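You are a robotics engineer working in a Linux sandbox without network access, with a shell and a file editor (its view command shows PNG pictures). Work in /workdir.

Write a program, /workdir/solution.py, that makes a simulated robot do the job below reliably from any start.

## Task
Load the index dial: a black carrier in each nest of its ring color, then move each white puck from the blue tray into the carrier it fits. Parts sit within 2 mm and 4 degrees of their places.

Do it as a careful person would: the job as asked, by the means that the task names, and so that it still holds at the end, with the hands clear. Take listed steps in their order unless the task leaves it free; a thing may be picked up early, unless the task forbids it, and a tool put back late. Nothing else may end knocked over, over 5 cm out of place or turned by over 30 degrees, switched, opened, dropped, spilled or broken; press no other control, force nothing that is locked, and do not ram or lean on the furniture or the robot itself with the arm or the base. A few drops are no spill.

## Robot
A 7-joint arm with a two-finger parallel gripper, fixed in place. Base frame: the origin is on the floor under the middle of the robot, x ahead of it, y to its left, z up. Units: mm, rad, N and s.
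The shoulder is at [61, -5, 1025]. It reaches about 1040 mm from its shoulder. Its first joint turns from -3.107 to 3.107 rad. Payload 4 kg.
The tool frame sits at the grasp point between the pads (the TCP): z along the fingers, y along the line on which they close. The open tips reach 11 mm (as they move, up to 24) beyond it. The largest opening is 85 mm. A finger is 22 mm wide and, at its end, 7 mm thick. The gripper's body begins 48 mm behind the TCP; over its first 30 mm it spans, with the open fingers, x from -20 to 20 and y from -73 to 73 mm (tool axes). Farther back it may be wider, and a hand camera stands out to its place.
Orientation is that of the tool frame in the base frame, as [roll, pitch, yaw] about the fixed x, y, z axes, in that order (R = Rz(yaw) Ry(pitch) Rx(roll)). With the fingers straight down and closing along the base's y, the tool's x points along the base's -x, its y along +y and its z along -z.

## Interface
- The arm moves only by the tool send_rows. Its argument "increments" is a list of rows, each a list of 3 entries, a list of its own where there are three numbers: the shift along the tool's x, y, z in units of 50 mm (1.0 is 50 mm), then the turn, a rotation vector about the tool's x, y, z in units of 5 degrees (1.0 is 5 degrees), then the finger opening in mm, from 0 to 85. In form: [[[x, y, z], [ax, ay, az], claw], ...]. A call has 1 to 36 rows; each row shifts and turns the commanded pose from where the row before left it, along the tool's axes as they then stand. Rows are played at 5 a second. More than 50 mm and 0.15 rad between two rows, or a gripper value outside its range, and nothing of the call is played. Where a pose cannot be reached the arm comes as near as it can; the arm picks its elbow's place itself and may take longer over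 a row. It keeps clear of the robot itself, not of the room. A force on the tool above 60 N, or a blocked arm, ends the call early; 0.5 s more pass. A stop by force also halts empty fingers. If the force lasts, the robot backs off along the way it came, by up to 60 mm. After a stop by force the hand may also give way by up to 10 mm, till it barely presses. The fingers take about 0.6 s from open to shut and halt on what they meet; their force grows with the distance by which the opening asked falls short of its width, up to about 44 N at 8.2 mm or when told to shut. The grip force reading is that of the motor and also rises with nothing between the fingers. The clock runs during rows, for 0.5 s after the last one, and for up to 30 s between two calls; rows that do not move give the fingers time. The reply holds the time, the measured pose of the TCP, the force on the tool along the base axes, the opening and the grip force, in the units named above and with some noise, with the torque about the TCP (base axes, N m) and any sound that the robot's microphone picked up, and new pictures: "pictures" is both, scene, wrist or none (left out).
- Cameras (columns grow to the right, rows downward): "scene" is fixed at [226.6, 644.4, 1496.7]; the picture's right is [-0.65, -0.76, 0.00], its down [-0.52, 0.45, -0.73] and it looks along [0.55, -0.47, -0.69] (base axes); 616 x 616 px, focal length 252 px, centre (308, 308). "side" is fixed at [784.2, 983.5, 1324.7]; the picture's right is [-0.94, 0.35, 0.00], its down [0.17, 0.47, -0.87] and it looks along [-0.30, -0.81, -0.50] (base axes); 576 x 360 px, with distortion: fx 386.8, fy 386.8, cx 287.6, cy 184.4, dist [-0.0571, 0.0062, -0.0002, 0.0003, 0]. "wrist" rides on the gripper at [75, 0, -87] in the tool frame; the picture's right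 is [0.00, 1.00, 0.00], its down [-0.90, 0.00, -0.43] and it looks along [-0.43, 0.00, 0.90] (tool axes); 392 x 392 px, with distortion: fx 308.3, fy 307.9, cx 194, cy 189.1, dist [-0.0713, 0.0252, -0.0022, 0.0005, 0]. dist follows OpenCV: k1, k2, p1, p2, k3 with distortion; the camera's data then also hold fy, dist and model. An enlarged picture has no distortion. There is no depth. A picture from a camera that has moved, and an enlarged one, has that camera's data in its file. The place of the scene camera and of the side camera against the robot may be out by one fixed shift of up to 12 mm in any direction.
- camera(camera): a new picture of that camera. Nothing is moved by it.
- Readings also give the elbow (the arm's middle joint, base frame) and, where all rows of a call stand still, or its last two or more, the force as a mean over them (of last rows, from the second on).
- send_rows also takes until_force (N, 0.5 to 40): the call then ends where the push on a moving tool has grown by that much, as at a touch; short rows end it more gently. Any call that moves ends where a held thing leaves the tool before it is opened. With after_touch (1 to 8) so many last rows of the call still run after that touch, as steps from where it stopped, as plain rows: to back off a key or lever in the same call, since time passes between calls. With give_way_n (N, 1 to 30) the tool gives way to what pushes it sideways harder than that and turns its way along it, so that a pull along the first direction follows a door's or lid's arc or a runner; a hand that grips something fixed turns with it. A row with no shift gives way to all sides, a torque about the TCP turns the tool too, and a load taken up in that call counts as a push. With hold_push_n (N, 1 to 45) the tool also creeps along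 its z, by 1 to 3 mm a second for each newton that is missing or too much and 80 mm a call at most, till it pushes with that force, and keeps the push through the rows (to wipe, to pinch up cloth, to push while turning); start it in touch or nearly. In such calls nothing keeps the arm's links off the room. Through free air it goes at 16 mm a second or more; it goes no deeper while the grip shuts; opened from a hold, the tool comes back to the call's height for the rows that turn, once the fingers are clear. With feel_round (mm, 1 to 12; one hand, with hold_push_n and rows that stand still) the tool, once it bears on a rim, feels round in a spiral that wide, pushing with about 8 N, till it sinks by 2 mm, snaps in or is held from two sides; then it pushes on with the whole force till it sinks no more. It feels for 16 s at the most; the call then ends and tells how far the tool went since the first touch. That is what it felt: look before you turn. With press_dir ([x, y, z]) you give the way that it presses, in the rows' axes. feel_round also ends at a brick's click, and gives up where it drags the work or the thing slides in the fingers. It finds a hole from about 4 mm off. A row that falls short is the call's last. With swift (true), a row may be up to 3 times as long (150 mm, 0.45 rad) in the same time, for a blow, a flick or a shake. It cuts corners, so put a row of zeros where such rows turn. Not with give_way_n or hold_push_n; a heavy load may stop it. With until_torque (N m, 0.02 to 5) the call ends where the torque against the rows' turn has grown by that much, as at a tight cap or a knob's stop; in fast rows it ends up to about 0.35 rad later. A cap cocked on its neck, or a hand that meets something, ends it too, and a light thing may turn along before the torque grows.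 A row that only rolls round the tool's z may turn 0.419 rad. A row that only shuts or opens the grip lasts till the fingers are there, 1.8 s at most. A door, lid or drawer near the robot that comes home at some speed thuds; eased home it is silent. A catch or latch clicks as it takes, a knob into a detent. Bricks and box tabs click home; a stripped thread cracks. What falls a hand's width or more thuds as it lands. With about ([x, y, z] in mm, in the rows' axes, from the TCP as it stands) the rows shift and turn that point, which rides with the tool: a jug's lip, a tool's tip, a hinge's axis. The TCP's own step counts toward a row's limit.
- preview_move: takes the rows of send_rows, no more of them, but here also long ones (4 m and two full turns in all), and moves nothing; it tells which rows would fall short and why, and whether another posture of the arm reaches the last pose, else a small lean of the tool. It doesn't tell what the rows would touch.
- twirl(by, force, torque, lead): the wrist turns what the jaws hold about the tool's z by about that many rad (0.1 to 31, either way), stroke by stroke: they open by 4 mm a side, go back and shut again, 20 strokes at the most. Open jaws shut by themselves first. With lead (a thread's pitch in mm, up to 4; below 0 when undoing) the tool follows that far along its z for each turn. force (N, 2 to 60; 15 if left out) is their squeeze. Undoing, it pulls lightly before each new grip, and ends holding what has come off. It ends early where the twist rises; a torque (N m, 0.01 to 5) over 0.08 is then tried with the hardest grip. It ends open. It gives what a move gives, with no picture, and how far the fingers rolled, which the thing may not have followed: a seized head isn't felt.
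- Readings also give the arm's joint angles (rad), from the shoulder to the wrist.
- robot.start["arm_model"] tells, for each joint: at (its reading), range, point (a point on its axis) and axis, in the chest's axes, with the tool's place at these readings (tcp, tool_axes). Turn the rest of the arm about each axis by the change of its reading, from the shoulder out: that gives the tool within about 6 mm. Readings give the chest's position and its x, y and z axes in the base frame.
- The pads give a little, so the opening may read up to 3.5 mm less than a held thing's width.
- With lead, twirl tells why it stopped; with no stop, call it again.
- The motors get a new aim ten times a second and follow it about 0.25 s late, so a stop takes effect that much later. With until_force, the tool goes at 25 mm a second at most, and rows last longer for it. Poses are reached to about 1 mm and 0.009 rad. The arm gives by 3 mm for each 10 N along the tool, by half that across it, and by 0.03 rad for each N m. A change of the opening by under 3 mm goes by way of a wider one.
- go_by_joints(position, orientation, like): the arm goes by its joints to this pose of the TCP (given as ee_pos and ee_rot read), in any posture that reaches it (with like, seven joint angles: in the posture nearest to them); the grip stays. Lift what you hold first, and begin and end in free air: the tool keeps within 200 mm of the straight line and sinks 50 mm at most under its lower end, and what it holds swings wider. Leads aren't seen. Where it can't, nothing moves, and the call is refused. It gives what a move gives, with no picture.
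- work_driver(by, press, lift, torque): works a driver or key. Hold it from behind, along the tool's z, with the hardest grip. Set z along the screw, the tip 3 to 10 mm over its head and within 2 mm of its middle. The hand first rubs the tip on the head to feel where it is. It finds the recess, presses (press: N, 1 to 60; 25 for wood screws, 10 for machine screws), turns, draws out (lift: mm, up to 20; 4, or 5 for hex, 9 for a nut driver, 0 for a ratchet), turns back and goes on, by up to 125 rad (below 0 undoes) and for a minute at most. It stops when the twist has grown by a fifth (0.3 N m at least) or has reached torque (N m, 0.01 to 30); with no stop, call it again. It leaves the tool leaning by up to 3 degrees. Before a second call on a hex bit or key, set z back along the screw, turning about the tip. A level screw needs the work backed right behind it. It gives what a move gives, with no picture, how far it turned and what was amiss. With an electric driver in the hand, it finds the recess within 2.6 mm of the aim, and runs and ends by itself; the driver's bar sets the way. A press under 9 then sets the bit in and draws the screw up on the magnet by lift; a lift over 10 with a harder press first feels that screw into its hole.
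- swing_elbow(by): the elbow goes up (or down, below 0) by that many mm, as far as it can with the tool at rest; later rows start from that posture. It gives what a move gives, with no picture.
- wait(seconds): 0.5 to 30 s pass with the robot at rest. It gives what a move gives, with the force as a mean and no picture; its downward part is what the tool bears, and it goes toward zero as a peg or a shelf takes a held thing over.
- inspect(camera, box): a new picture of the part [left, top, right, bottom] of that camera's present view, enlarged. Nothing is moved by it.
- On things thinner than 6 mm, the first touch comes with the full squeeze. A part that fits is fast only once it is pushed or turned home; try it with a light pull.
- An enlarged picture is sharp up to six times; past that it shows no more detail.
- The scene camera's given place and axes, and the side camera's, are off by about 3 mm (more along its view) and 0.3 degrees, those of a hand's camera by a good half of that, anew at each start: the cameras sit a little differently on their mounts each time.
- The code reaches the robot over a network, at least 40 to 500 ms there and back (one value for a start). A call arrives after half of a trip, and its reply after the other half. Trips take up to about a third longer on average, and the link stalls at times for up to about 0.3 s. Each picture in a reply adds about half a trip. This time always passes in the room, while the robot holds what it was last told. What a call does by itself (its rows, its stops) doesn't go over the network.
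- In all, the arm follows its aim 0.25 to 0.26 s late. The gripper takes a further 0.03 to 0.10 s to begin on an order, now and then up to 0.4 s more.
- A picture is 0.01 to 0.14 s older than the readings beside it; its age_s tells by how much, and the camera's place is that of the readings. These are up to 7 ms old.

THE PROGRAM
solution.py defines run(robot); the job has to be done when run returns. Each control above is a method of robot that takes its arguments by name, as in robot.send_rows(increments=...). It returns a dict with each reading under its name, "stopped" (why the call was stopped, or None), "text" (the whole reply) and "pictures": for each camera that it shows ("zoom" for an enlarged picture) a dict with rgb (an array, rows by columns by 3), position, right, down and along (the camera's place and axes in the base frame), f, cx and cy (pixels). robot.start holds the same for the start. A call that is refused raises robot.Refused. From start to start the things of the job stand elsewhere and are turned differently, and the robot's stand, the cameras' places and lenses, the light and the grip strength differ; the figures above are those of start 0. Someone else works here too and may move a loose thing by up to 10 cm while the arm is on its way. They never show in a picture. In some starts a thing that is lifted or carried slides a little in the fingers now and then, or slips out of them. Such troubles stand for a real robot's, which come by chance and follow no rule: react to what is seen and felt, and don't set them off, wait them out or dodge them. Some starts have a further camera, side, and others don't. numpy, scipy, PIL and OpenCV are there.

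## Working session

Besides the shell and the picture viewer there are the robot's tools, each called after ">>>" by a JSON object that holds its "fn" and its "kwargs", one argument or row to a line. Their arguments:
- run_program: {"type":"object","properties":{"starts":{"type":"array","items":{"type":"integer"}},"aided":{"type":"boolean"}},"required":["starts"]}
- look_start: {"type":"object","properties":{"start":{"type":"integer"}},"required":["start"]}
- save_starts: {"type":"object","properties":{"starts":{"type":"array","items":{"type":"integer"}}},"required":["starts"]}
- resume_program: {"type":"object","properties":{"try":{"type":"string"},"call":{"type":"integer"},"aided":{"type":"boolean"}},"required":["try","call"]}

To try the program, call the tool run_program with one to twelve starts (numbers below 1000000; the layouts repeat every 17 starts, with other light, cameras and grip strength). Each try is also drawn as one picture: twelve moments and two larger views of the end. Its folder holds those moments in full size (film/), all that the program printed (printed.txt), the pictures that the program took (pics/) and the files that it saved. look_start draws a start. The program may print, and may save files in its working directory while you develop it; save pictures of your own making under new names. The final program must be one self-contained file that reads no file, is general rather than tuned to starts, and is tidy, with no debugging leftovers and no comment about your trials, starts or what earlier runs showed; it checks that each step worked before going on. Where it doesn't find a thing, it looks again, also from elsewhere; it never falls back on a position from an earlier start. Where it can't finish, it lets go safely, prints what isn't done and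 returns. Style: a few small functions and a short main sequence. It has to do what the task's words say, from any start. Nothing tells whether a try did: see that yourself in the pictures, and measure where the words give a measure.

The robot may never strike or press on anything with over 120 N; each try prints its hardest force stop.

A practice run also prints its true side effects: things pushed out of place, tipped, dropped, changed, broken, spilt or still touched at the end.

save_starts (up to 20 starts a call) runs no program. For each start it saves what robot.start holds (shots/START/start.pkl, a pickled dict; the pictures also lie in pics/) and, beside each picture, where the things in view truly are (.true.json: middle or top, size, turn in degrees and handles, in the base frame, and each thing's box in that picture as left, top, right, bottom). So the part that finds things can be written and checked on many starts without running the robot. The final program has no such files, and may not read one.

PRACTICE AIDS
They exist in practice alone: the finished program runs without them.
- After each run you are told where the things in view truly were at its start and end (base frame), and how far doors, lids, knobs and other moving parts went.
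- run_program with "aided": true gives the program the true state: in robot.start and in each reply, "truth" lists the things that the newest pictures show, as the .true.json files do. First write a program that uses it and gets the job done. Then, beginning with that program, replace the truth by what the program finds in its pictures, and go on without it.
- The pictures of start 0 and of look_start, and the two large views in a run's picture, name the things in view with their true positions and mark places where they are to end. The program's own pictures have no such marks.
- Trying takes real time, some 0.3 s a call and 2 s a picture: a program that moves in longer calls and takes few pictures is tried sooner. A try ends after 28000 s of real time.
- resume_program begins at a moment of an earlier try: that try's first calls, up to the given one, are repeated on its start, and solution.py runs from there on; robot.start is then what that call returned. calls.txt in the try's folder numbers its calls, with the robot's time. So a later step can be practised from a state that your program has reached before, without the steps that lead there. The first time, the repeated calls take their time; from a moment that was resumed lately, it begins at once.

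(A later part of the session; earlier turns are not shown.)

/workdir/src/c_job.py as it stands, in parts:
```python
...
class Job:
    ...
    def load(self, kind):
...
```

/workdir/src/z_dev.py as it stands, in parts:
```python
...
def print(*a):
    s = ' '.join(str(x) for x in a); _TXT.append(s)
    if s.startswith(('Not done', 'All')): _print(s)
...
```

View /workdir/t_55.png

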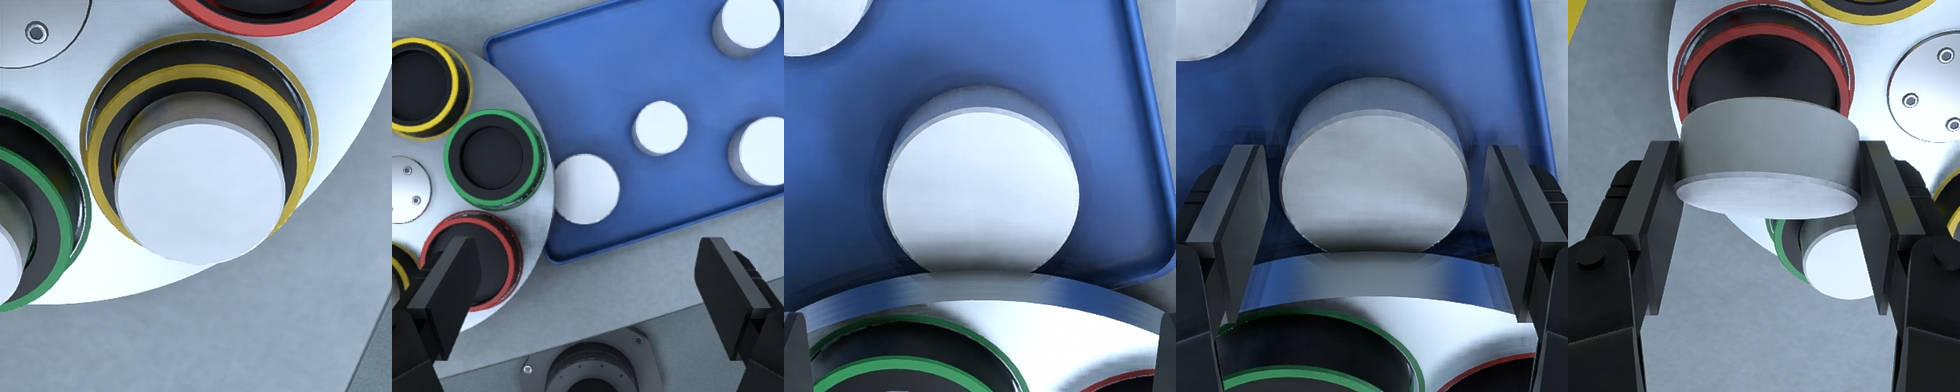

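```bash
cd /workdir && python3 - <<'E'
import pickle,numpy as np,glob
for f in sorted(glob.glob('runs/*/log.pkl')):
    if int(f[5:8])<6: continue
    L=[e for e in pickle.load(open(f,'rb')) if e[0]=='call' and e[2]=='send_rows']
    for a,e in zip(L,L[1:]):
        if e[3].get('until_force')==7.0:
            r=e[4]; print(f[5:-8],e[1],a[4]['ee_pos'],np.round(np.array(r['ee_pos'])-a[4]['ee_pos'],1),r['gripper_width'],r['wrist_force'],(r['stopped'] or '')[:150])
E
grep -n '^25[89] \|^26[01] ' runs/017_start55/calls.txt
```

```text
006_start1 28 [669.4, 26.0, 899.2] [  2.1  -1.5 -75. ] 68.4 [0.3, 0.8, 0.0] 
006_start1 44 [541.2, 95.8, 899.6] [  0.1   0.5 -75.1] 68.3 [0.6, -0.4, -0.3] 
006_start1 63 [444.4, 26.1, 898.8] [  0.8   0.8 -74.6] 68.5 [-0.3, -0.2, 0.3] 
006_start1 81 [516.1, 205.9, 900.5] [  2.3  -1.2 -74.9] 67.9 [0.5, -0.8, 0.4] 
006_start1 100 [615.7, 200.9, 900.0] [  0.9   2.8 -74.1] 68.5 [0.2, -0.6, -0.1] 
006_start1 115 [542.4, 330.4, 899.6] [ -1.5   1.4 -75.3] 67.9 [0.2, 0.1, 0.6] 
006_start1 138 [570.8, -268.8, 902.5] [ -0.3   0.6 -73.2] 46.3 [-0.2, -0.1, 0.2] 
006_start1 152 [569.2, -341.7, 901.5] [ -0.8  -0.5 -74. ] 52.7 [-0.4, 0.9, 0.2] 
006_start1 170 [501.5, -264.1, 900.9] [  0.    1.3 -74.9] 58.1 [0.3, -0.2, -0.9] 
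006_start1 181 [500.9, -264.1, 901.4] [ -1.3   1.4 -74.3] 58.5 [0.8, 0.1, -0.4] 
006_start1 199 [487.6, -414.5, 903.0] [ -0.3   0.8 -74.6] 58.4 [0.1, -0.9, -0.2] 
006_start1 218 [551.8, -407.9, 902.3] [ -0.7  -1.1 -74.3] 52.3 [-0.2, -0.1, 0.6] 
006_start1 236 [489.5, -339.7, 902.9] [ -0.3   0.3 -73.9] 46.1 [-0.4, 0.9, -1.7] 
006_start2 28 [581.8, 53.9, 899.5] [  1.3   0.7 -73.4] 67.9 [0.7, 0.8, 0.2] 
006_start2 39 [646.3, 57.3, 899.2] [ -0.6  -0.1 -75.1] 67.9 [0.1, 0.4, 0.5] 
006_start2 57 [765.9, -32.8, 899.5] [ -0.1  -0.2 -73.6] 67.6 [0.5, 0.2, -0.9] 
006_start2 60 [765.9, -32.9, 826.6] [1.2 1.  1.8] 57.5 [-0.2, 0.4, -0.4] 
006_start2 76 [583.0, 147.7, 897.9] [  0.2   1.8 -72.6] 68.1 [-0.3, 0.2, -0.1] 
006_start2 91 [634.8, 324.3, 900.6] [  1.9  -1.3 -75.7] 68.4 [0.8, -0.2, 0.5] 
006_start2 106 [563.7, 229.3, 900.0] [ -0.3   3.  -74.6] 67.8 [-0.3, 0.4, 0.4] 
006_start2 125 [695.7, 163.8, 899.7] [ -0.6  -0.6 -76. ] 68.0 [-0.1, -0.3, -0.5] 
006_start2 150 [657.3, -240.7, 902.3] [ -1.6   1.8 -74.8] 46.1 [-0.2, -0.2, 0.9] 
006_start2 167 [684.6, -309.9, 901.9] [ -0.5  -0.1 -74.4] 52.4 [-1.0, 0.5, -0.6] 
006_start2 184 [592.5, -252.5, 900.0] [ -0.5   1.5 -75. ] 58.4 [1.2, 0.5, 0.1] 
006_start2 202 [619.8, -396.6, 899.2] [  0.3   0.1 -73.2] 58.3 [0.4, -0.3, -0.2] 
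006_start2 222 [718.9, -389.9, 902.8] [  1.    0.  -71.7] 52.6 [-1.0, -0.3, -0.6] 
006_start2 238 [605.9, -324.7, 902.8] [ -0.2  -0.4 -75.2] 46.7 [0.9, -0.4, 0.2] 
006_start3 28 [515.3, 326.7, 909.0] [ 1.1 -0.5  0. ] 68.4 [0.2, 1.3, -0.5] 
006_start3 33 [518.9, 331.8, 905.0] [ 2.  -0.3 -1.8] 67.9 [0.9, -0.4, -0.7] 
006_start3 38 [513.4, 329.2, 907.6] [ 1.  -0.5 -1.4] 68.2 [0.4, 0.5, 0.3] 
006_start3 43 [517.4, 330.7, 906.3] [ 0.6 -0.6 -1.1] 67.9 [0.5, -0.1, 0.7] 
006_start3 48 [513.5, 326.0, 908.8] [ 1.  -0.7 -1. ] 67.7 [0.0, -0.1, 1.4] 
006_start3 53 [520.9, 332.6, 905.8] [-0.4 -1.3 -5.4] 67.9 [0.0, 0.4, 1.0] 
006_start4 28 [695.1, 74.5, 899.7] [ -0.1  -1.6 -75.1] 68.4 [-0.3, 0.3, 0.4] 
006_start4 31 [695.4, 73.7, 825.3] [0.9 0.8 1.8] 58.0 [-0.4, 0.7, -0.8] 
006_start4 44 [598.0, 200.0, 899.2] [  0.   -0.1 -75.2] 68.4 [-0.2, 0.4, -0.8] 
006_start4 63 [689.0, 216.5, 898.4] [ -0.4  -1.8 -75.7] 68.4 [-0.9, -0.5, 0.4] 
006_start4 81 [646.1, 303.3, 899.9] [  1.   -1.5 -75. ] 68.1 [0.7, 0.9, 0.3] 
006_start4 116 [743.6, 408.7, 899.3] [  0.9  -0.5 -73. ] 68.1 [0.2, -0.4, -0.1] 
006_start4 134 [589.6, 81.3, 898.7] [  0.4   0.4 -74.6] 68.7 [-0.2, -0.2, -0.3] 
006_start4 161 [699.9, -166.3, 904.1] [  0.8   0.  -74.5] 46.4 [0.3, 0.0, -0.2] 
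006_start4 179 [700.1, -239.1, 901.5] [ -0.5  -0.7 -72.9] 52.6 [0.2, 0.9, 0.4] 
006_start4 197 [619.7, -165.7, 900.9] [  0.2   0.  -74. ] 58.7 [0.4, 0.2, 1.1] 
006_start4 202 [620.0, -166.9, 829.3] [ 0.3 -0.3  0.1] 48.0 [0.5, -0.3, 0.3] stopped in row 2: the force on the tool changed by as much as was asked; the commanded pose now lies on the row's line, as far along as the tool got
006_start4 218 [607.0, -300.5, 900.5] [  0.9   0.5 -73. ] 58.5 [-0.4, 0.5, 0.4] 
006_start4 233 [699.0, -311.8, 901.3] [ -0.4   0.5 -73.6] 52.5 [0.2, -0.1, -0.1] 
006_start4 249 [645.8, -229.4, 901.4] [ -1.1   0.2 -73.7] 46.3 [0.5, -0.5, 0.1] 
007_start3 28 [529.1, 339.1, 900.7] [  0.5   0.9 -79.7] 67.9 [0.1, 1.2, -0.7] 
007_start3 49 [592.3, 246.3, 901.1] [  0.6   0.1 -77.4] 67.9 [-0.4, 0.5, -0.2] 
007_start3 80 [436.8, 342.7, 898.3] [ -1.2  -0.5 -76.6] 67.9 [1.0, -0.6, -0.6] 
007_start3 103 [455.7, 533.7, 898.7] [  1.3  -0.4 -78.2] 68.2 [-0.1, -0.4, 0.6] 
007_start3 125 [456.0, 229.6, 899.3] [  0.1   1.2 -77.8] 68.4 [-0.3, 0.3, 0.2] 
007_start3 157 [546.9, 428.0, 898.7] [  0.8   0.3 -77.2] 68.4 [-0.5, -0.8, 0.8] 
007_start3 189 [549.1, -25.4, 903.3] [  1.3  -1.7 -74.6] 46.3 [-0.1, -0.7, -0.2] 
007_start3 211 [532.7, -112.8, 903.2] [ -1.5  -0.4 -74.9] 52.3 [-0.1, 0.4, -0.7] 
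007_start3 234 [445.8, -48.1, 900.4] [  0.2  -0.1 -75.6] 58.3 [-0.3, 0.7, -0.3] 
007_start3 266 [460.1, -195.8, 903.2] [ -0.1   0.3 -74.5] 58.2 [0.1, -0.1, 0.0] 
007_start3 290 [553.6, -188.7, 902.9] [ -0.2  -1.1 -73.6] 52.0 [-0.4, -0.2, -0.1] 
007_start3 311 [427.9, -120.1, 903.0] [ -0.6   0.4 -73.4] 45.9 [0.8, 0.5, 0.1] 
007_start5 26 [662.3, 81.5, 899.3] [  0.5  -0.4 -76.2] 67.8 [-0.4, 0.5, 0.1] 
007_start5 45 [648.7, 279.9, 898.0] [ -0.5   0.6 -75.8] 68.4 [0.2, -0.3, 0.0] 
007_start5 66 [540.0, 157.0, 899.7] [  0.3   0.  -77.6] 68.5 [0.3, -0.1, 1.2] 
007_start5 87 [500.9, 368.1, 899.5] [  0.    0.4 -76.9] 68.1 [-0.1, 0.4, 0.7] 
007_start5 103 [535.2, 287.4, 899.7] [ -0.2   0.  -77.3] 67.7 [0.4, 0.5, 0.4] 
007_start5 125 [663.1, 370.9, 900.0] [ -1.7   0.3 -76.2] 68.1 [0.0, 0.8, -0.5] 
007_start5 134 [574.4, 406.0, 899.9] [ -0.4   0.4 -77.1] 67.9 [0.1, 0.2, 0.1] 
007_start5 156 [652.9, 173.1, 899.4] [ -0.1   0.2 -77.3] 68.4 [-0.2, 0.3, -0.3] 
007_start5 186 [639.7, -187.3, 902.9] [  0.5   0.4 -75.8] 46.3 [0.0, -0.6, -0.2] 
007_start5 207 [637.8, -258.8, 902.3] [  0.2  -1.1 -73.4] 52.4 [0.2, -0.1, -0.5] 
007_start5 231 [560.4, -183.8, 900.5] [ -0.7   0.2 -73.5] 58.2 [0.4, 0.6, 0.0] 
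007_start5 253 [554.4, -331.0, 901.5] [ -0.1   1.1 -74. ] 58.1 [0.1, -0.2, 0.2] 
007_start5 272 [615.5, -333.3, 901.6] [ -0.3   0.  -73.8] 51.7 [0.3, -0.4, 0.6] 
007_start5 296 [557.3, -256.8, 902.1] [  0.3  -0.3 -73.6] 45.8 [0.0, -0.3, 0.0] 
007_start6 28 [361.6, 15.8, 900.5] [  0.6  -0.1 -79.7] 67.8 [1.2, -0.9, 0.3] 
007_start6 52 [550.0, 41.6, 899.3] [  0.8   0.6 -76.1] 67.8 [-0.6, 0.1, -0.8] 
007_start6 73 [481.2, 194.6, 899.1] [  0.6  -1.5 -77. ] 68.3 [0.8, 0.2, -0.1] 
007_start6 95 [395.7, 310.2, 900.7] [ -0.5  -0.1 -76.6] 68.0 [-0.3, 0.1, 0.0] 
007_start6 118 [459.7, 90.4, 899.6] [ -0.7  -0.3 -77.5] 68.1 [0.2, -0.5, 0.3] 
007_start6 137 [482.1, 314.1, 899.9] [  0.1   0.2 -77.4] 68.3 [0.2, 0.2, -0.4] 
007_start6 167 [494.6, -215.1, 903.1] [ -0.7   0.9 -74.5] 46.3 [-0.2, 0.5, -0.5] 
007_start6 173 [492.2, -215.4, 827.8] [ 1.6 -3.7  1.4] 35.4 [0.3, 0.3, -0.5] 
007_start6 190 [520.3, -302.4, 902.0] [  0.9   0.1 -73.1] 52.3 [0.0, 0.2, 0.2] 
007_start6 214 [403.8, -247.5, 901.7] [  1.    0.8 -74.3] 58.4 [0.2, -0.1, -0.4] 
007_start6 233 [434.9, -391.0, 900.3] [  0.3   1.  -73.9] 57.5 [0.2, 0.1, -0.4] 
007_start6 253 [513.9, -373.8, 901.8] [ -0.1   0.4 -73.9] 52.0 [-0.8, -1.2, -0.6] 
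007_start6 271 [421.1, -318.8, 903.9] [ -1.4   0.5 -74.9] 46.4 [-0.4, -0.6, 0.1] 
007_start7 26 [703.2, 216.9, 901.4] [  1.2   0.3 -78.9] 67.9 [0.4, 0.6, 0.2] 
007_start7 48 [573.3, 248.3, 899.5] [ -0.3   0.5 -76.9] 68.4 [0.3, 0.0, 0.5] 
007_start7 70 [739.1, 101.9, 900.8] [  0.5   0.3 -78.3] 68.4 [0.6, -0.2, 0.6] 
007_start7 91 [606.7, 113.0, 899.1] [  0.8   0.3 -78.7] 68.2 [1.0, -1.1, -0.2] 
007_start7 110 [589.7, 337.0, 900.0] [  0.3   0.  -78.3] 67.7 [-0.1, 0.2, -0.1] 
007_start7 149 [696.7, 397.9, 900.1] [ -0.3   0.3 -76.8] 68.0 [-0.6, -0.1, 0.4] 
007_start7 179 [707.9, -198.1, 903.3] [ -1.4  -0.1 -73.8] 46.0 [-0.3, 0.5, -0.3] 
007_start7 201 [619.1, -183.4, 901.5] [ -0.6  -1.3 -74.2] 58.2 [0.2, 0.4, -0.1] 
007_start7 224 [697.7, -264.9, 902.2] [ -1.3  -0.4 -73.6] 52.3 [-0.2, -0.3, 0.0] 
007_start7 248 [725.0, -340.0, 901.8] [ -1.1   1.2 -70. ] 52.1 [0.2, -0.1, -0.2] 
007_start7 267 [628.8, -345.2, 901.9] [ -1.3  -0.5 -74.5] 58.2 [-0.3, 0.2, 0.7] 
007_start7 286 [627.8, -271.6, 903.3] [ -0.2  -0.1 -73.5] 46.3 [-0.2, -0.2, 0.1] 
007_start8 36 [556.4, 179.5, 900.7] [ -1.7   0.7 -78.1] 68.0 [0.4, 0.0, 0.7] 
007_start8 57 [427.3, 252.3, 900.4] [  0.5   0.4 -78.8] 68.1 [-0.9, 0.1, -0.3] 
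007_start8 77 [615.7, 69.3, 898.2] [  0.1   0.3 -76.7] 68.4 [-0.7, -0.1, -0.2] 
007_start8 83 [615.0, 69.4, 822.2] [1.8 0.8 0.5] 57.2 [0.1, -0.4, -0.8] 
007_start8 99 [446.1, 150.8, 899.3] [ -0.4  -0.4 -79. ] 68.3 [-0.3, -0.8, 0.8] 
007_start8 123 [425.7, 434.5, 900.3] [  2.4   2.3 -77.6] 67.8 [0.0, -0.2, 0.8] 
007_start8 145 [509.7, 335.8, 900.2] [  0.4  -0.5 -78.1] 68.4 [0.2, -0.5, 0.4] 
007_start8 175 [515.3, -179.7, 903.6] [ -0.5  -0.6 -74. ] 46.3 [1.2, 0.2, -0.1] 
007_start8 196 [455.8, -173.1, 901.0] [ -1.7   1.2 -74.6] 57.9 [0.1, -0.6, 0.7] 
007_start8 218 [520.5, -241.4, 901.2] [  0.3  -0.6 -72.9] 52.4 [-1.0, 0.2, 0.1] 
007_start8 239 [522.1, -306.3, 902.3] [ -0.2  -0.8 -75.9] 52.1 [-0.2, -1.0, -0.2] 
007_start8 258 [436.6, -328.6, 899.8] [ -0.7   1.4 -74.4] 58.2 [0.5, 0.2, 0.0] 
007_start8 281 [434.8, -253.7, 902.8] [  1.2  -1.6 -73.8] 46.5 [-0.4, -0.5, 0.5] 
007_start9 26 [710.7, 70.9, 899.5] [ -0.5  -0.1 -76.8] 67.9 [0.0, 0.0, 0.4] 
007_start9 47 [538.5, 48.5, 899.1] [ -1.2  -0.8 -76.8] 67.9 [-0.2, 0.0, -0.9] 
007_start9 67 [533.6, 183.9, 898.5] [ -0.5   0.6 -77. ] 68.3 [-0.4, 0.4, 0.1] 
007_start9 89 [558.0, 317.5, 899.6] [ -0.8   0.1 -77.9] 68.3 [0.6, -0.2, 1.0] 
007_start9 116 [663.9, 300.5, 898.8] [  0.6   0.1 -76.8] 68.3 [0.2, 0.5, -0.4] 
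007_start9 138 [649.3, 191.3, 898.6] [  0.3   0.8 -76.6] 67.8 [-0.1, 0.4, 0.0] 
007_start9 169 [646.2, -292.9, 902.3] [  0.   -0.1 -73. ] 46.4 [0.8, -0.3, -0.4] 
007_start9 193 [647.8, -363.7, 901.1] [  0.5   0.6 -74.3] 52.5 [0.2, -0.1, -0.7] 
007_start9 217 [585.2, -265.1, 900.8] [ -0.9   1.3 -73.7] 58.0 [1.3, 0.4, 0.3] 
007_start9 237 [555.4, -408.8, 900.9] [ -0.7   0.6 -73.6] 58.7 [-0.5, 1.1, 0.3] 
007_start9 258 [631.9, -423.1, 900.8] [  0.5   1.  -73.8] 52.3 [0.0, -0.2, 0.1] 
007_start9 277 [570.6, -336.7, 902.5] [ -1.6  -0.7 -73. ] 46.0 [-0.3, -0.6, 0.3] 
008_start10 26 [609.4, 199.9, 899.7] [ -0.5   0.4 -76.6] 68.5 [-1.0, 0.2, 0.6] 
008_start10 47 [514.0, 161.3, 900.6] [ -0.2  -1.9 -78.7] 68.4 [-1.0, 0.8, -0.5] 
008_start10 71 [804.3, 18.7, 900.9] [  0.1   1.6 -74.5] 68.3 [-0.5, -1.0, -0.5] 
008_start10 96 [643.2, 355.2, 900.1] [ -1.1   0.3 -79.7] 68.4 [-0.6, -0.1, 0.5] 
008_start10 118 [519.0, 314.7, 899.8] [ -0.3  -0.1 -78.5] 68.5 [-0.8, -0.3, -0.4] 
008_start10 159 [783.6, 209.5, 898.7] [ -1.2  -1.3 -75.5] 68.3 [-0.1, -0.3, -0.1] 
008_start10 195 [665.5, -148.8, 903.3] [ -1.1  -0.8 -74.4] 46.2 [1.6, -0.2, 1.3] 
008_start10 219 [653.8, -221.1, 901.7] [  0.2   0.2 -73.2] 51.9 [-1.0, -0.1, -0.9] 
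008_start10 243 [585.0, -136.3, 902.0] [  0.8  -0.5 -73.7] 57.9 [-0.1, -0.6, -0.9] 
008_start10 263 [564.9, -280.8, 902.4] [ -0.1  -1.4 -73.9] 58.0 [-0.2, -0.9, -1.2] 
008_start10 286 [669.8, -285.1, 901.7] [  0.1   1.1 -72.7] 52.7 [0.9, 0.0, 0.4] 
008_start10 310 [574.8, -210.3, 903.1] [  0.6   0.6 -71.8] 46.5 [-0.5, -0.1, 0.5] 
008_start11 26 [568.5, 334.2, 900.3] [ -0.1   0.2 -77.9] 68.0 [0.2, 0.2, 0.3] 
008_start11 46 [529.0, 210.8, 899.7] [  0.8   0.7 -76.1] 68.6 [-0.2, -0.1, 0.3] 
008_start11 68 [475.6, 309.3, 899.3] [ -0.1   0.2 -77. ] 68.3 [0.3, -0.5, 0.5] 
008_start11 91 [661.9, 368.5, 900.7] [  0.    0.  -76.3] 68.5 [0.2, 0.4, -0.3] 
008_start11 130 [580.0, 525.4, 900.7] [ -0.1   1.4 -76.3] 68.2 [0.3, 0.7, 0.3] 
008_start11 152 [452.6, 479.4, 899.5] [ -0.5  -0.5 -77. ] 68.0 [0.2, -0.3, -0.3] 
008_start11 185 [574.2, -125.8, 903.0] [ -0.6  -3.4 -73.8] 46.4 [0.7, -0.2, 0.1] 
008_start11 207 [575.4, -201.1, 902.5] [ -0.6  -0.1 -72.3] 52.4 [0.3, 0.1, -0.5] 
008_start11 231 [493.4, -129.0, 901.7] [  0.4   0.7 -73. ] 58.1 [-0.5, -0.8, -0.3] 
008_start11 253 [496.8, -275.0, 900.9] [ -1.8   0.7 -73.5] 58.0 [-0.8, -0.8, -0.7] 
008_start11 273 [576.9, -273.1, 902.7] [  0.2   0.9 -75.9] 52.1 [0.8, 0.5, -0.1] 
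008_start11 294 [494.8, -202.2, 903.7] [ -0.9  -0.2 -74.8] 46.5 [-0.3, -1.1, 0.3] 
008_start12 26 [582.0, 447.4, 899.8] [  1.3  -0.2 -76.7] 67.9 [0.6, 1.0, 0.5] 
008_start12 47 [530.5, 240.8, 899.5] [ -0.3   0.1 -79.5] 68.5 [-0.8, -0.2, 0.1] 
008_start12 71 [711.9, 68.0, 899.1] [  0.5  -0.1 -78.5] 68.4 [0.3, -0.1, 0.3] 
008_start12 95 [659.2, 258.7, 899.7] [  0.1   0.6 -78.9] 68.4 [-0.9, 0.9, 0.1] 
008_start12 116 [418.7, 195.5, 899.1] [ -0.4  -1.  -77.4] 68.1 [-0.4, -0.4, 0.1] 
008_start12 138 [436.5, 467.9, 899.6] [ -0.1   0.1 -79.4] 68.2 [-0.4, 0.0, 0.0] 
008_start12 176 [514.2, -129.4, 902.6] [  0.4  -0.4 -74.1] 46.1 [0.1, -0.8, 0.2] 
008_start12 196 [532.4, -201.3, 902.1] [ -0.3  -0.1 -73.9] 51.8 [-0.7, 0.8, -0.5] 
008_start12 217 [436.8, -149.8, 900.8] [ -2.4  -0.3 -75.2] 58.4 [1.2, 0.2, 0.1] 
008_start12 239 [473.7, -292.9, 900.9] [ -0.4  -0.2 -73.9] 58.5 [0.1, 0.3, -0.6] 
008_start12 260 [567.1, -259.1, 900.9] [  0.    0.5 -73.4] 52.3 [0.1, 0.4, 0.0] 
008_start12 282 [454.2, -221.0, 902.6] [  0.1   0.2 -74. ] 46.6 [-0.2, -0.3, 0.0] 
008_start13 28 [631.1, 81.1, 899.6] [  0.    1.  -78.7] 68.0 [0.5, 0.1, 0.0] 
008_start13 52 [571.3, 305.1, 899.7] [  0.4  -0.7 -79.1] 68.3 [-0.1, -0.3, 0.3] 
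008_start13 78 [744.3, 92.0, 899.5] [ -0.5   0.2 -76.7] 67.9 [-0.2, 0.4, 0.2] 
008_start13 101 [609.4, 208.3, 899.2] [ -0.9   0.  -78.2] 67.9 [0.1, 0.3, 0.2] 
008_start13 123 [658.6, 400.8, 899.5] [ -0.6   0.9 -77.3] 68.5 [-0.5, -0.1, -0.4] 
008_start13 148 [727.1, 276.4, 898.9] [  0.5   0.3 -75.4] 67.9 [-0.4, -0.2, 0.8] 
008_start13 183 [696.1, -164.8, 903.0] [ -1.    0.5 -75.7] 46.1 [0.0, -0.3, 0.4] 
008_start13 189 [695.1, -164.4, 828.2] [ 0.3 -2.7  0.7] 36.1 [-0.3, -0.1, -1.2] 
008_start13 207 [604.0, -191.2, 900.0] [ -1.4   0.6 -72.8] 57.9 [0.0, 0.1, -0.4] 
008_start13 228 [698.6, -244.9, 902.2] [ -0.8  -0.3 -73.4] 52.2 [0.4, 0.7, 0.7] 
008_start13 253 [712.8, -314.9, 901.9] [  0.8  -0.2 -69.7] 51.8 [-0.2, 0.0, 0.0] 
008_start13 275 [636.8, -335.0, 899.7] [  0.2   1.7 -73.1] 58.7 [-0.6, 0.2, -0.2] 
008_start13 301 [620.9, -262.4, 903.4] [  0.9   0.3 -74.7] 46.6 [-0.1, -0.4, -0.3] 
008_start14 28 [430.3, 79.4, 900.0] [  0.4  -0.9 -78.9] 68.4 [-1.1, -0.6, 0.5] 
008_start14 34 [429.2, 78.7, 822.1] [-0.1  1.3  0.6] 58.4 [0.8, -0.3, -1.0] 
008_start14 53 [580.8, 44.2, 899.5] [  1.5   0.2 -79.9] 68.3 [-0.3, -0.2, 0.3] 
008_start14 74 [567.7, 136.1, 899.4] [ -0.4  -0.2 -79.6] 68.7 [-1.1, -0.5, -1.1] 
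008_start14 96 [348.4, 155.2, 900.0] [ -0.5  -0.1 -77.3] 68.6 [0.2, 0.4, 0.2] 
008_start14 120 [455.1, 166.6, 898.7] [  0.5   0.5 -77.5] 68.2 [-0.1, -0.7, -0.5] 
008_start14 142 [517.0, 326.3, 899.3] [  0.1  -0.4 -76.8] 68.3 [-0.1, 0.7, -0.3] 
008_start14 178 [513.7, -219.8, 902.8] [  1.2  -0.2 -72.1] 46.5 [0.8, 0.7, -0.1] 
008_start14 200 [402.2, -242.8, 901.0] [  0.9   0.5 -73.9] 57.8 [0.1, 0.5, 0.3] 
008_start14 224 [512.7, -19.0, 900.7] [ -2.5  -1.4 -34. ] 58.4 [0.2, -0.1, -0.2] 
008_start14 246 [482.9, -292.8, 901.3] [  0.8  -1.3 -73.8] 52.2 [-0.2, -0.4, 0.6] 
008_start14 267 [511.7, -384.1, 902.6] [  0.   -0.2 -73.8] 52.6 [-0.5, -0.7, 0.7] 
008_start14 288 [431.8, -391.7, 900.7] [  0.    1.3 -74. ] 58.1 [0.2, 0.0, 0.4] 
< truncated lines 186-250 >
....2, -0.5] 
009_start9 116 [559.2, 318.3, 899.5] [ -1.2  -0.4 -77.7] 68.3 [0.5, -0.5, 0.1] 
009_start9 138 [664.6, 301.0, 898.9] [  0.1   0.3 -76.3] 68.3 [0.0, 0.0, 0.0] 
009_start9 160 [651.9, 191.3, 899.3] [ -1.   -1.2 -77.5] 68.1 [0.6, 0.1, 1.1] 
009_start9 173 [609.4, -13.0, 900.0] [ -0.2   0.4 -40.7] 68.4 [0.3, -0.3, 0.2] 
009_start9 210 [644.5, -293.3, 903.3] [  0.4   0.1 -74.6] 46.5 [-0.2, 1.0, 0.1] 
009_start9 224 [630.2, -256.6, 903.4] [  0.1   1.1 -74.5] 46.2 [-0.4, -0.5, 0.2] 
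009_start9 245 [647.4, -364.7, 902.4] [ -0.4   2.  -73.5] 51.8 [0.8, 0.4, 0.5] 
009_start9 259 [584.7, -179.5, 901.6] [ -0.5  -0.8 -27.5] 52.0 [0.1, -0.8, -0.4] 
009_start9 279 [584.4, -264.8, 899.8] [  0.4   0.3 -72.2] 58.3 [-0.9, -1.1, -1.0] 
009_start9 301 [553.9, -407.9, 900.3] [  0.6  -0.5 -73.4] 58.2 [-0.4, 0.2, -0.1] 
009_start9 316 [559.1, -254.9, 901.2] [ -0.8  -0.2 -70.8] 58.3 [-0.1, -0.1, 0.5] 
009_start9 335 [632.5, -422.2, 901.7] [ -0.8  -0.1 -73.1] 51.7 [-0.2, -0.2, -0.2] 
009_start9 356 [569.7, -336.8, 901.7] [ -0.2   0.8 -73.2] 45.8 [-0.1, 0.0, -0.2] 
010_start17 28 [571.5, 420.4, 900.1] [  0.2  -0.7 -76.8] 67.8 [0.8, 0.3, -0.2] 
010_start17 50 [576.7, 310.2, 900.0] [ -0.9  -0.2 -78.3] 67.9 [0.5, 0.8, -0.3] 
010_start17 72 [484.4, 232.6, 899.1] [  0.7  -1.1 -76.5] 68.6 [0.3, -0.3, 0.9] 
010_start17 112 [749.1, 282.2, 899.1] [  0.5  -0.7 -74.9] 68.0 [0.5, -0.2, -0.1] 
010_start17 124 [685.3, 359.8, 899.1] [ -0.3  -1.5 -74.6] 67.7 [-1.2, 0.0, 0.0] 
010_start17 146 [448.9, 514.6, 897.9] [  0.2   0.  -75.5] 68.6 [0.9, 0.2, 0.0] 
010_start17 167 [628.8, 549.9, 898.5] [  2.    0.5 -74.6] 68.5 [-0.3, 0.0, -0.3] 
010_start17 204 [579.0, -79.5, 903.4] [  0.1  -1.9 -73.7] 45.9 [0.2, 0.8, -0.2] 
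010_start17 227 [513.0, -66.9, 900.1] [ -0.2  -1.  -73.2] 57.4 [-0.8, 0.6, -0.2] 
010_start17 251 [589.1, -146.0, 902.5] [  1.    3.2 -74.3] 52.3 [0.7, -0.1, -0.1] 
010_start17 274 [583.6, -219.1, 903.3] [  2.1   0.5 -75.4] 52.7 [-0.3, 0.2, 0.8] 
010_start17 297 [504.0, -214.2, 901.9] [ -1.4  -0.5 -73. ] 58.6 [-0.7, -0.7, -0.5] 
010_start17 319 [507.7, -139.5, 902.4] [  0.4  -0.6 -72.4] 46.2 [-0.8, 0.5, 1.1] 
010_start18 26 [669.3, 27.3, 899.6] [  0.2  -0.7 -76.4] 67.7 [0.2, 0.1, 1.0] 
010_start18 50 [540.5, 95.8, 900.1] [  0.4  -0.5 -77.6] 68.5 [0.3, -0.6, 0.5] 
010_start18 71 [443.1, 27.0, 899.8] [ -0.5  -1.1 -76.8] 68.4 [-0.2, 0.0, 0.3] 
010_start18 91 [514.5, 205.1, 900.3] [ -0.8   0.2 -76.7] 68.0 [0.4, 0.3, 1.0] 
010_start18 111 [613.8, 200.4, 900.1] [ -0.1   0.  -78.9] 67.9 [-0.1, -0.4, -0.2] 
010_start18 133 [540.4, 328.9, 899.8] [ -0.6   0.1 -78.3] 67.8 [-0.1, -0.2, 0.8] 
010_start18 170 [570.4, -269.4, 902.9] [  0.1   0.9 -73.5] 46.6 [0.0, -0.5, -0.6] 
010_start18 191 [567.1, -342.0, 901.9] [  0.2   0.  -73.6] 52.0 [0.1, -0.2, -0.6] 
010_start18 212 [501.6, -264.7, 902.0] [ -0.5   2.  -75.8] 58.0 [-0.4, 0.3, 0.3] 
010_start18 233 [485.1, -413.4, 901.8] [ -0.8   0.9 -74.8] 57.9 [0.0, 0.1, 0.7] 
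010_start18 253 [551.1, -407.1, 901.3] [ -1.7  -0.7 -72.9] 52.6 [-0.4, -0.2, 0.1] 
010_start18 272 [487.1, -339.4, 902.4] [  0.5   0.8 -72.8] 46.2 [-0.5, -0.1, -0.2] 
010_start19 28 [581.1, 55.1, 899.8] [  0.1   0.6 -78.4] 67.9 [-0.1, 0.2, 0.5] 
010_start19 52 [582.6, 148.2, 900.2] [ -1.    0.5 -78.8] 67.9 [0.6, -0.5, 0.1] 
010_start19 76 [765.6, -32.5, 899.4] [  0.   -0.9 -78.1] 68.4 [0.3, 0.0, -0.3] 
010_start19 81 [765.6, -32.6, 823.4] [1.8 1.3 0.7] 58.0 [-0.1, -0.9, -1.3] 
010_start19 98 [565.1, 230.1, 899.5] [  0.8   0.9 -77.9] 68.6 [0.3, 0.2, 0.1] 
010_start19 119 [636.0, 323.9, 898.5] [ -1.2   1.3 -76.5] 67.9 [0.8, 0.0, 0.4] 
010_start19 143 [695.8, 165.6, 898.8] [  0.   -0.1 -76.7] 67.9 [-1.2, -0.3, -0.7] 
010_start19 177 [657.4, -239.4, 903.2] [  0.6   0.6 -74.4] 46.2 [1.1, 0.2, 1.1] 
010_start19 201 [592.8, -253.2, 900.2] [ -0.4   1.1 -73.1] 58.0 [0.4, 1.2, -0.1] 
010_start19 222 [683.5, -309.9, 900.5] [  1.2   0.1 -72.2] 52.1 [0.4, 0.1, -0.6] 
010_start19 242 [719.2, -389.1, 901.9] [  0.7  -0.7 -69.8] 52.4 [-0.6, 0.3, 0.3] 
010_start19 265 [620.6, -396.0, 900.3] [  0.5   0.3 -73.6] 58.4 [-0.6, -0.1, -0.5] 
010_start19 289 [606.2, -324.8, 901.4] [  0.2   1.9 -73.4] 46.2 [0.3, 0.2, 0.8] 
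010_start20 28 [528.4, 338.7, 898.9] [ -0.7  -0.5 -76.6] 67.7 [-0.3, -0.2, -0.7] 
010_start20 41 [525.7, 337.5, 899.4] [ -0.6   1.  -76.9] 68.3 [-0.2, -0.9, -0.7] 
010_start20 64 [592.1, 245.8, 897.9] [  0.4  -0.8 -75.7] 68.1 [-0.1, 1.1, -0.3] 
010_start20 85 [435.2, 343.6, 897.9] [ -1.8  -0.7 -76.3] 67.9 [0.2, 0.2, 0.2] 
010_start20 96 [439.8, 346.8, 899.9] [ -0.6   0.5 -79.5] 68.2 [0.8, 0.6, -0.1] 
010_start20 107 [437.7, 347.5, 898.3] [  0.2  -0.1 -76.7] 68.1 [0.8, -0.6, 0.2] 
010_start20 129 [455.3, 534.4, 900.2] [ -0.8  -0.2 -77.8] 68.3 [1.1, -0.9, -0.3] 
010_start20 150 [454.7, 230.9, 899.2] [  0.   -0.4 -78.6] 68.4 [-0.4, 0.2, 0.4] 
010_start20 174 [546.0, 427.4, 899.0] [  1.   -1.4 -76.7] 68.0 [-0.2, 0.5, -0.1] 
010_start20 211 [548.8, -26.7, 903.4] [ -0.9  -0.9 -75.4] 46.6 [-0.6, -0.3, -0.1] 
010_start20 233 [531.9, -115.3, 903.3] [ -0.6   0.3 -74.1] 53.0 [0.1, -0.7, 0.7] 
010_start20 257 [445.7, -48.3, 901.2] [ -0.2   0.  -74.2] 58.5 [0.1, -0.4, 0.3] 
010_start20 278 [458.2, -195.2, 901.3] [  0.5   2.  -75. ] 57.7 [0.2, 0.8, 0.3] 
010_start20 299 [552.8, -189.3, 900.6] [ -1.6   0.1 -72.6] 52.5 [-0.2, 0.4, 0.0] 
010_start20 321 [425.3, -120.7, 902.2] [  1.5   1.1 -74.2] 46.4 [-0.3, 0.3, 0.3] 
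010_start21 26 [696.2, 73.2, 900.3] [ -0.2   0.  -79.5] 68.4 [0.2, -0.9, -0.5] 
010_start21 32 [695.8, 74.5, 822.3] [-0.1  1.8  0.7] 57.8 [0.8, -0.9, -0.2] 
010_start21 48 [688.2, 216.1, 899.6] [  0.8  -0.1 -79.1] 68.1 [0.1, -0.4, 0.4] 
010_start21 69 [598.7, 200.0, 899.9] [  0.7  -0.6 -78.5] 68.4 [-0.1, 0.4, -0.2] 
010_start22 26 [663.4, 81.8, 899.8] [  0.    0.  -76.1] 68.2 [0.2, -0.6, 0.0] 
010_start22 47 [540.2, 158.1, 900.4] [  0.4  -0.5 -77.8] 68.3 [-0.6, 0.6, 0.0] 
010_start22 68 [648.7, 280.2, 899.3] [ -1.3  -0.3 -77. ] 68.5 [-0.2, 0.1, -0.6] 
010_start22 87 [663.0, 372.6, 899.3] [ -1.   -0.2 -75.1] 68.1 [-0.2, -0.1, 0.5] 
010_start22 109 [502.5, 368.3, 900.2] [  0.3   0.8 -76.6] 68.4 [0.2, 0.8, 0.2] 
010_start22 133 [653.1, 173.0, 899.1] [  0.1   0.7 -76.1] 67.9 [0.0, -0.5, -0.1] 
010_start22 168 [640.0, -186.8, 902.8] [  0.2   0.7 -73.5] 46.2 [-0.2, -0.3, 0.4] 
010_start22 188 [561.3, -182.9, 901.8] [ -0.7   0.  -73.7] 58.7 [-0.3, 0.1, -0.4] 
010_start22 206 [638.3, -259.6, 902.3] [  0.1   0.4 -73.8] 52.4 [0.5, -0.4, -0.2] 
010_start22 227 [616.1, -333.7, 901.9] [ -0.6   0.5 -73.2] 52.5 [1.0, 0.3, -0.7] 
010_start22 249 [556.1, -329.8, 901.5] [ -0.6   0.  -73.9] 58.4 [0.1, -0.1, -0.2] 
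010_start22 270 [557.7, -257.5, 902.6] [ -0.1   0.4 -74. ] 46.4 [-0.5, -0.1, -0.1] 
010_start22 280 [618.4, -319.6, 903.4] [  0.4  -0.6 -73.8] 46.4 [0.1, -0.1, 0.3] 
010_start23 28 [362.2, 16.1, 900.5] [ -0.6  -0.3 -76.7] 68.5 [-0.4, 0.1, -0.2] 
010_start23 50 [480.5, 194.8, 900.4] [  0.3  -0.4 -77.4] 68.4 [0.6, -1.0, 0.5] 
010_start23 71 [548.5, 42.2, 899.5] [ -0.1   0.  -76.4] 68.7 [0.7, -0.1, -0.2] 
010_start23 90 [458.6, 90.3, 900.3] [  0.4  -0.3 -76.5] 68.6 [0.1, -0.7, 0.6] 
010_start23 110 [395.9, 309.7, 900.1] [ -0.7   0.1 -76.7] 68.6 [0.0, -0.3, 0.4] 
010_start23 132 [482.4, 313.8, 900.2] [ -0.7   0.2 -78.7] 68.3 [-0.5, 0.3, -0.1] 
010_start23 168 [491.9, -215.5, 903.3] [  0.1  -0.5 -75.3] 46.5 [1.4, -0.2, -0.2] 
010_start23 172 [492.8, -215.7, 829.5] [ 0.7 -3.2  0.8] 35.6 [-0.7, 0.8, 0.1] 
010_start23 189 [405.0, -246.5, 901.2] [ -0.4  -0.4 -75.6] 58.4 [-0.3, 0.8, -0.1] 
010_start23 210 [521.2, -302.7, 902.6] [  0.6   0.8 -75.7] 51.9 [0.3, 0.0, 0.0] 
010_start23 231 [513.9, -374.1, 902.2] [  0.    0.1 -74.8] 51.9 [-0.4, 0.2, 0.5] 
010_start23 251 [435.4, -390.4, 901.2] [  0.3  -0.2 -74.6] 57.6 [-1.3, -0.7, 0.1] 
010_start23 271 [419.3, -318.2, 903.1] [  1.2  -0.3 -73.5] 46.6 [-0.1, 0.6, -0.2] 
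010_start24 26 [703.4, 217.7, 900.2] [  0.3   0.5 -76.1] 67.9 [0.1, 0.3, 0.6] 
010_start24 48 [574.4, 248.5, 899.1] [  0.1  -1.9 -76.5] 68.3 [0.1, 0.3, -0.2] 
010_start24 70 [739.2, 100.9, 899.8] [  0.   -0.1 -77.3] 68.1 [-0.3, -0.7, 0.1] 
010_start24 90 [606.8, 112.5, 899.7] [ -0.1  -0.6 -79.3] 68.1 [0.2, -0.4, -0.9] 
010_start24 111 [590.5, 336.5, 899.7] [  1.3  -0.7 -78. ] 67.9 [0.7, 0.0, -0.6] 
010_start24 149 [695.3, 401.3, 899.1] [  0.    0.1 -75.4] 67.9 [0.8, -0.3, 0.4] 
010_start24 182 [707.0, -199.2, 903.2] [ -0.6   1.1 -73.8] 45.7 [-0.3, -0.7, 0.0] 
010_start24 206 [619.2, -183.6, 900.5] [ -0.3   0.4 -74.1] 57.8 [0.6, -0.1, -0.2] 
010_start24 228 [697.6, -265.8, 902.3] [ -0.4  -0.1 -74. ] 52.2 [-0.3, -0.2, 1.0] 
010_start24 252 [724.1, -340.0, 901.2] [ -0.7   0.2 -69.6] 52.5 [0.8, 0.0, 0.2] 
010_start24 276 [627.8, -345.7, 901.3] [  0.5   0.4 -73.9] 58.5 [-0.4, 0.4, -0.2] 
010_start24 300 [626.7, -271.4, 903.1] [  0.6   0.6 -73.6] 46.5 [-0.6, -0.4, 0.8] 
010_start25 34 [557.7, 180.1, 899.5] [ -0.4   0.2 -78.4] 68.0 [-0.1, 0.0, -0.2] 
010_start25 57 [618.6, 68.6, 899.9] [ -2.1   0.9 -79.8] 68.8 [0.0, -0.3, -0.4] 
010_start25 62 [615.6, 68.8, 821.8] [1.  2.3 0.7] 57.5 [0.2, 0.1, 0.7] 
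010_start25 81 [429.0, 251.7, 898.4] [ -1.3   0.4 -77.7] 68.0 [0.8, 0.2, -0.1] 
010_start25 103 [426.8, 435.5, 899.9] [  0.5  -0.3 -79.6] 68.0 [0.4, 0.3, 0.1] 
010_start25 125 [445.7, 150.5, 898.8] [ -1.    2.8 -77.6] 67.6 [0.0, -0.1, -0.5] 
010_start25 156 [510.7, 334.1, 899.6] [ -0.5   0.9 -80. ] 68.3 [0.0, -0.5, 0.1] 
010_start25 192 [514.8, -179.8, 902.0] [  1.3  -1.8 -73.6] 46.0 [-0.1, 0.2, -0.4] 
010_start25 214 [521.9, -241.4, 901.7] [ -3.2   0.3 -74.5] 52.1 [-0.7, 0.5, -0.6] 
010_start25 236 [455.2, -171.8, 900.9] [  0.   -1.2 -75. ] 58.2 [0.3, 0.7, -0.7] 
010_start25 257 [435.1, -327.1, 900.4] [  1.   -0.1 -74.5] 58.3 [-0.4, 0.7, 1.0] 
010_start25 281 [523.1, -306.2, 903.4] [ -1.2   0.3 -76.9] 52.5 [-0.1, -0.2, -0.3] 
010_start25 301 [435.9, -254.1, 902.7] [ -1.6  -0.4 -76.1] 46.4 [0.1, 0.1, 1.2] 
010_start26 26 [710.2, 70.4, 899.7] [ -0.1   0.2 -76.9] 68.0 [-0.1, 0.2, -0.8] 
010_start26 48 [537.8, 48.4, 898.6] [  1.6  -2.  -77.4] 68.3 [0.8, 0.3, -0.2] 
010_start26 68 [533.4, 183.5, 898.8] [  2.2   1.  -76.7] 68.5 [0.3, 0.6, -0.6] 
010_start26 80 [550.1, 251.0, 898.7] [ -0.3  -0.3 -77. ] 68.4 [-0.2, 1.2, -0.2] 
010_start26 101 [557.5, 318.4, 899.7] [  0.2   0.  -76.9] 67.9 [0.1, -0.2, -0.3] 
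010_start26 125 [663.8, 300.2, 898.7] [ -1.5  -0.9 -74.5] 67.9 [-0.5, -0.3, 0.4] 
010_start26 146 [650.5, 190.9, 899.6] [  0.   -1.  -76.5] 68.5 [-0.3, 0.2, -0.3] 
010_start26 183 [646.0, -293.6, 901.6] [ -0.9  -0.3 -72.5] 46.3 [0.4, -0.1, -0.5] 
010_start26 207 [648.9, -363.2, 901.8] [  0.6  -0.3 -73.2] 52.5 [0.5, 0.2, -0.5] 
010_start26 229 [585.2, -264.6, 901.0] [ -0.5   1.8 -74.1] 57.8 [-1.0, -0.2, -0.2] 
010_start26 251 [553.8, -409.4, 901.6] [ -1.3   1.9 -75.7] 58.1 [-0.1, 0.5, 0.5] 
010_start26 271 [632.8, -422.8, 902.1] [ -2.3  -0.6 -73.7] 52.1 [0.1, 0.5, -0.1] 
010_start26 295 [569.2, -337.6, 903.0] [ -0.1   0.9 -73.1] 46.0 [-0.5, -0.2, -0.3] 
010_start27 26 [607.9, 200.3, 899.7] [ -1.1   0.3 -76.8] 68.0 [-0.4, 0.8, -0.2] 
010_start27 46 [513.4, 161.0, 898.9] [  0.1  -1.  -77.5] 67.9 [0.4, -0.6, 0.5] 
010_start27 57 [598.8, 199.3, 899.2] [  0.1  -0.1 -78.9] 68.3 [0.2, 0.5, -0.3] 
010_start27 76 [803.6, 19.9, 899.3] [ -1.2   0.8 -77. ] 68.0 [0.1, 0.1, -0.2] 
010_start27 95 [642.4, 355.3, 899.6] [  1.2   0.9 -74.5] 68.6 [-0.7, 0.0, 3.2] 
010_start27 109 [637.1, 355.0, 900.2] [ -1.4   0.  -78.9] 68.5 [0.7, -0.1, -0.7] 
010_start27 131 [517.1, 313.6, 899.2] [ -0.1   0.8 -78.4] 68.7 [1.0, 0.6, 0.3] 
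010_start27 170 [782.0, 210.2, 898.8] [  0.2   0.1 -74.2] 68.4 [-0.3, 0.4, 0.1] 
010_start27 203 [664.6, -148.6, 903.1] [  0.1  -0.5 -74.2] 46.2 [-0.2, 0.0, -0.3] 
010_start27 224 [653.1, -222.1, 901.5] [ -0.4   0.3 -73.1] 52.8 [1.0, -1.7, -0.5] 
010_start27 242 [585.3, -137.0, 900.8] [ -0.8   1.2 -75.7] 58.5 [-0.7, -0.7, 0.5] 
010_start27 264 [563.2, -281.6, 901.4] [  0.   -0.7 -74.5] 58.1 [0.6, 1.1, 0.4] 
010_start27 287 [667.9, -284.6, 902.3] [ -0.8  -0.6 -73.7] 52.2 [0.1, 0.4, 0.0] 
010_start27 306 [573.8, -210.0, 902.8] [  0.    1.2 -74.8] 46.4 [-0.2, 0.0, 0.4] 
010_start28 26 [568.0, 333.4, 899.5] [ -0.7   0.4 -76.4] 68.3 [-0.3, -0.4, 0.3] 
010_start28 48 [476.6, 308.3, 898.9] [  0.7  -0.1 -76.3] 68.1 [0.0, 0.7, 0.3] 
010_start28 70 [530.0, 211.6, 900.8] [ -1.4  -0.6 -79.2] 68.3 [0.1, -0.1, -0.5] 
010_start28 111 [579.6, 525.3, 900.6] [  0.4  -0.6 -76.4] 67.9 [0.8, 0.1, -0.5] 
010_start28 135 [660.4, 369.1, 899.4] [ -0.4  -0.6 -77.8] 67.8 [-0.1, 0.9, -0.1] 
010_start28 157 [451.6, 478.3, 900.7] [  0.2  -0.8 -78.6] 68.1 [0.3, -0.6, -0.4] 
010_start28 193 [572.5, -127.6, 903.4] [  0.9   0.7 -72.8] 45.9 [0.5, 0.4, -0.2] 
010_start28 211 [492.9, -128.8, 901.5] [ -0.9   0.3 -73.1] 58.0 [0.0, -0.4, -0.9] 
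010_start28 231 [574.5, -200.5, 902.1] [  1.6   0.4 -73.9] 52.5 [0.2, -0.4, -0.6] 
010_start28 252 [575.5, -274.1, 903.0] [  0.7   1.  -73.6] 52.6 [0.4, -0.2, -0.2] 
010_start28 274 [496.2, -274.7, 901.3] [ -0.3  -1.9 -73.4] 58.3 [0.2, 0.2, 0.5] 
010_start28 296 [494.6, -202.4, 903.0] [  0.4   0.  -73.6] 46.4 [-0.3, 1.1, -1.1] 
011_start21 31 [697.2, 74.7, 822.4] [-1.3  1.2  0.6] 57.4 [-0.9, 0.0, -1.3] 
011_start21 182 [620.5, -165.5, 828.7] [-0.1 -0.1  0. ] 47.7 [0.3, 0.4, 0.8] stopped in row 2: the force on the tool changed by as much as was asked; the commanded pose now lies on the row's line, as far along as the tool got
011_start30 188 [695.2, -165.2, 829.0] [ 0.4 -2.3  1. ] 35.6 [0.8, -0.7, -0.6] 
011_start31 32 [428.2, 79.0, 823.0] [-0.1  0.4  0.5] 57.4 [-0.6, -0.2, -0.4] 
013_start42 60 [615.8, 69.5, 821.4] [2.2 0.5 0.5] 57.7 [1.0, 0.3, -0.5] 
014_start42 71 [615.9, 68.4, 823.0] [2.  0.6 0.9] 57.7 [0.6, 0.3, -1.1] 
015_start47 266 [703.2, 56.5, 834.5] [ 5.  12.3  1.6] 58.2 [-0.2, -0.8, 0.6] 
015_start47 354 [694.2, -165.2, 828.1] [ 0.7 -2.   0.9] 35.8 [0.0, -0.5, -0.3] 
015_start47 380 [692.0, -165.0, 829.4] [ 0.6 -2.7  0.7] 36.0 [0.1, 0.1, 0.2] 
015_start48 32 [429.7, 78.1, 823.7] [0.1 1.  1. ] 57.5 [0.8, -0.2, -0.8] 
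015_start48 155 [376.3, 34.6, 835.4] [-10.9  13.5   1.6] 57.9 [0.5, -0.5, -1.0] 
015_start48 407 [411.5, -173.1, 824.2] [-0.2 -0.1  1. ] 47.2 [0.8, 0.4, -0.7] 
016_start49 496 [648.9, -115.2, 823.7] [ 0.9 -2.   0.6] 41.9 [0.0, -0.2, -1.2] 
016_start50 223 [714.7, -17.2, 837.2] [21.5 -4.1  0.1] 57.5 [0.2, -0.4, 0.1] 
016_start51 292 [594.6, 203.8, 836.7] [ 7.4 17.4  0.5] 58.0 [-0.4, -0.1, 0.2] 
016_start53 102 [766.2, -33.6, 824.0] [1.7 1.2 0.6] 58.0 [0.4, -0.7, -0.4] 
017_start55 34 [695.7, 73.9, 822.3] [0.8 0.5 0.3] 57.7 [-0.7, -0.2, -0.5] 
017_start55 260 [620.4, -166.5, 828.5] [ 0.  -0.3  0. ] 47.7 [0.7, 0.2, 1.0] stopped in row 2: the force on the tool changed by as much as was asked; the commanded pose now lies on the row's line, as far along as the tool got
017_start57 181 [492.4, -214.3, 828.0] [ 0.3 -2.7  1.4] 35.5 [0.4, -1.0, 0.3] 
017_start59 82 [616.0, 69.3, 822.3] [0.8 1.  1.5] 58.1 [-0.9, -0.3, -0.8] 
258:258 385.7 s inspect
259:259 387.4 s send_rows
260:260 388.6 s send_rows
261:261 390.2 s send_rows
```

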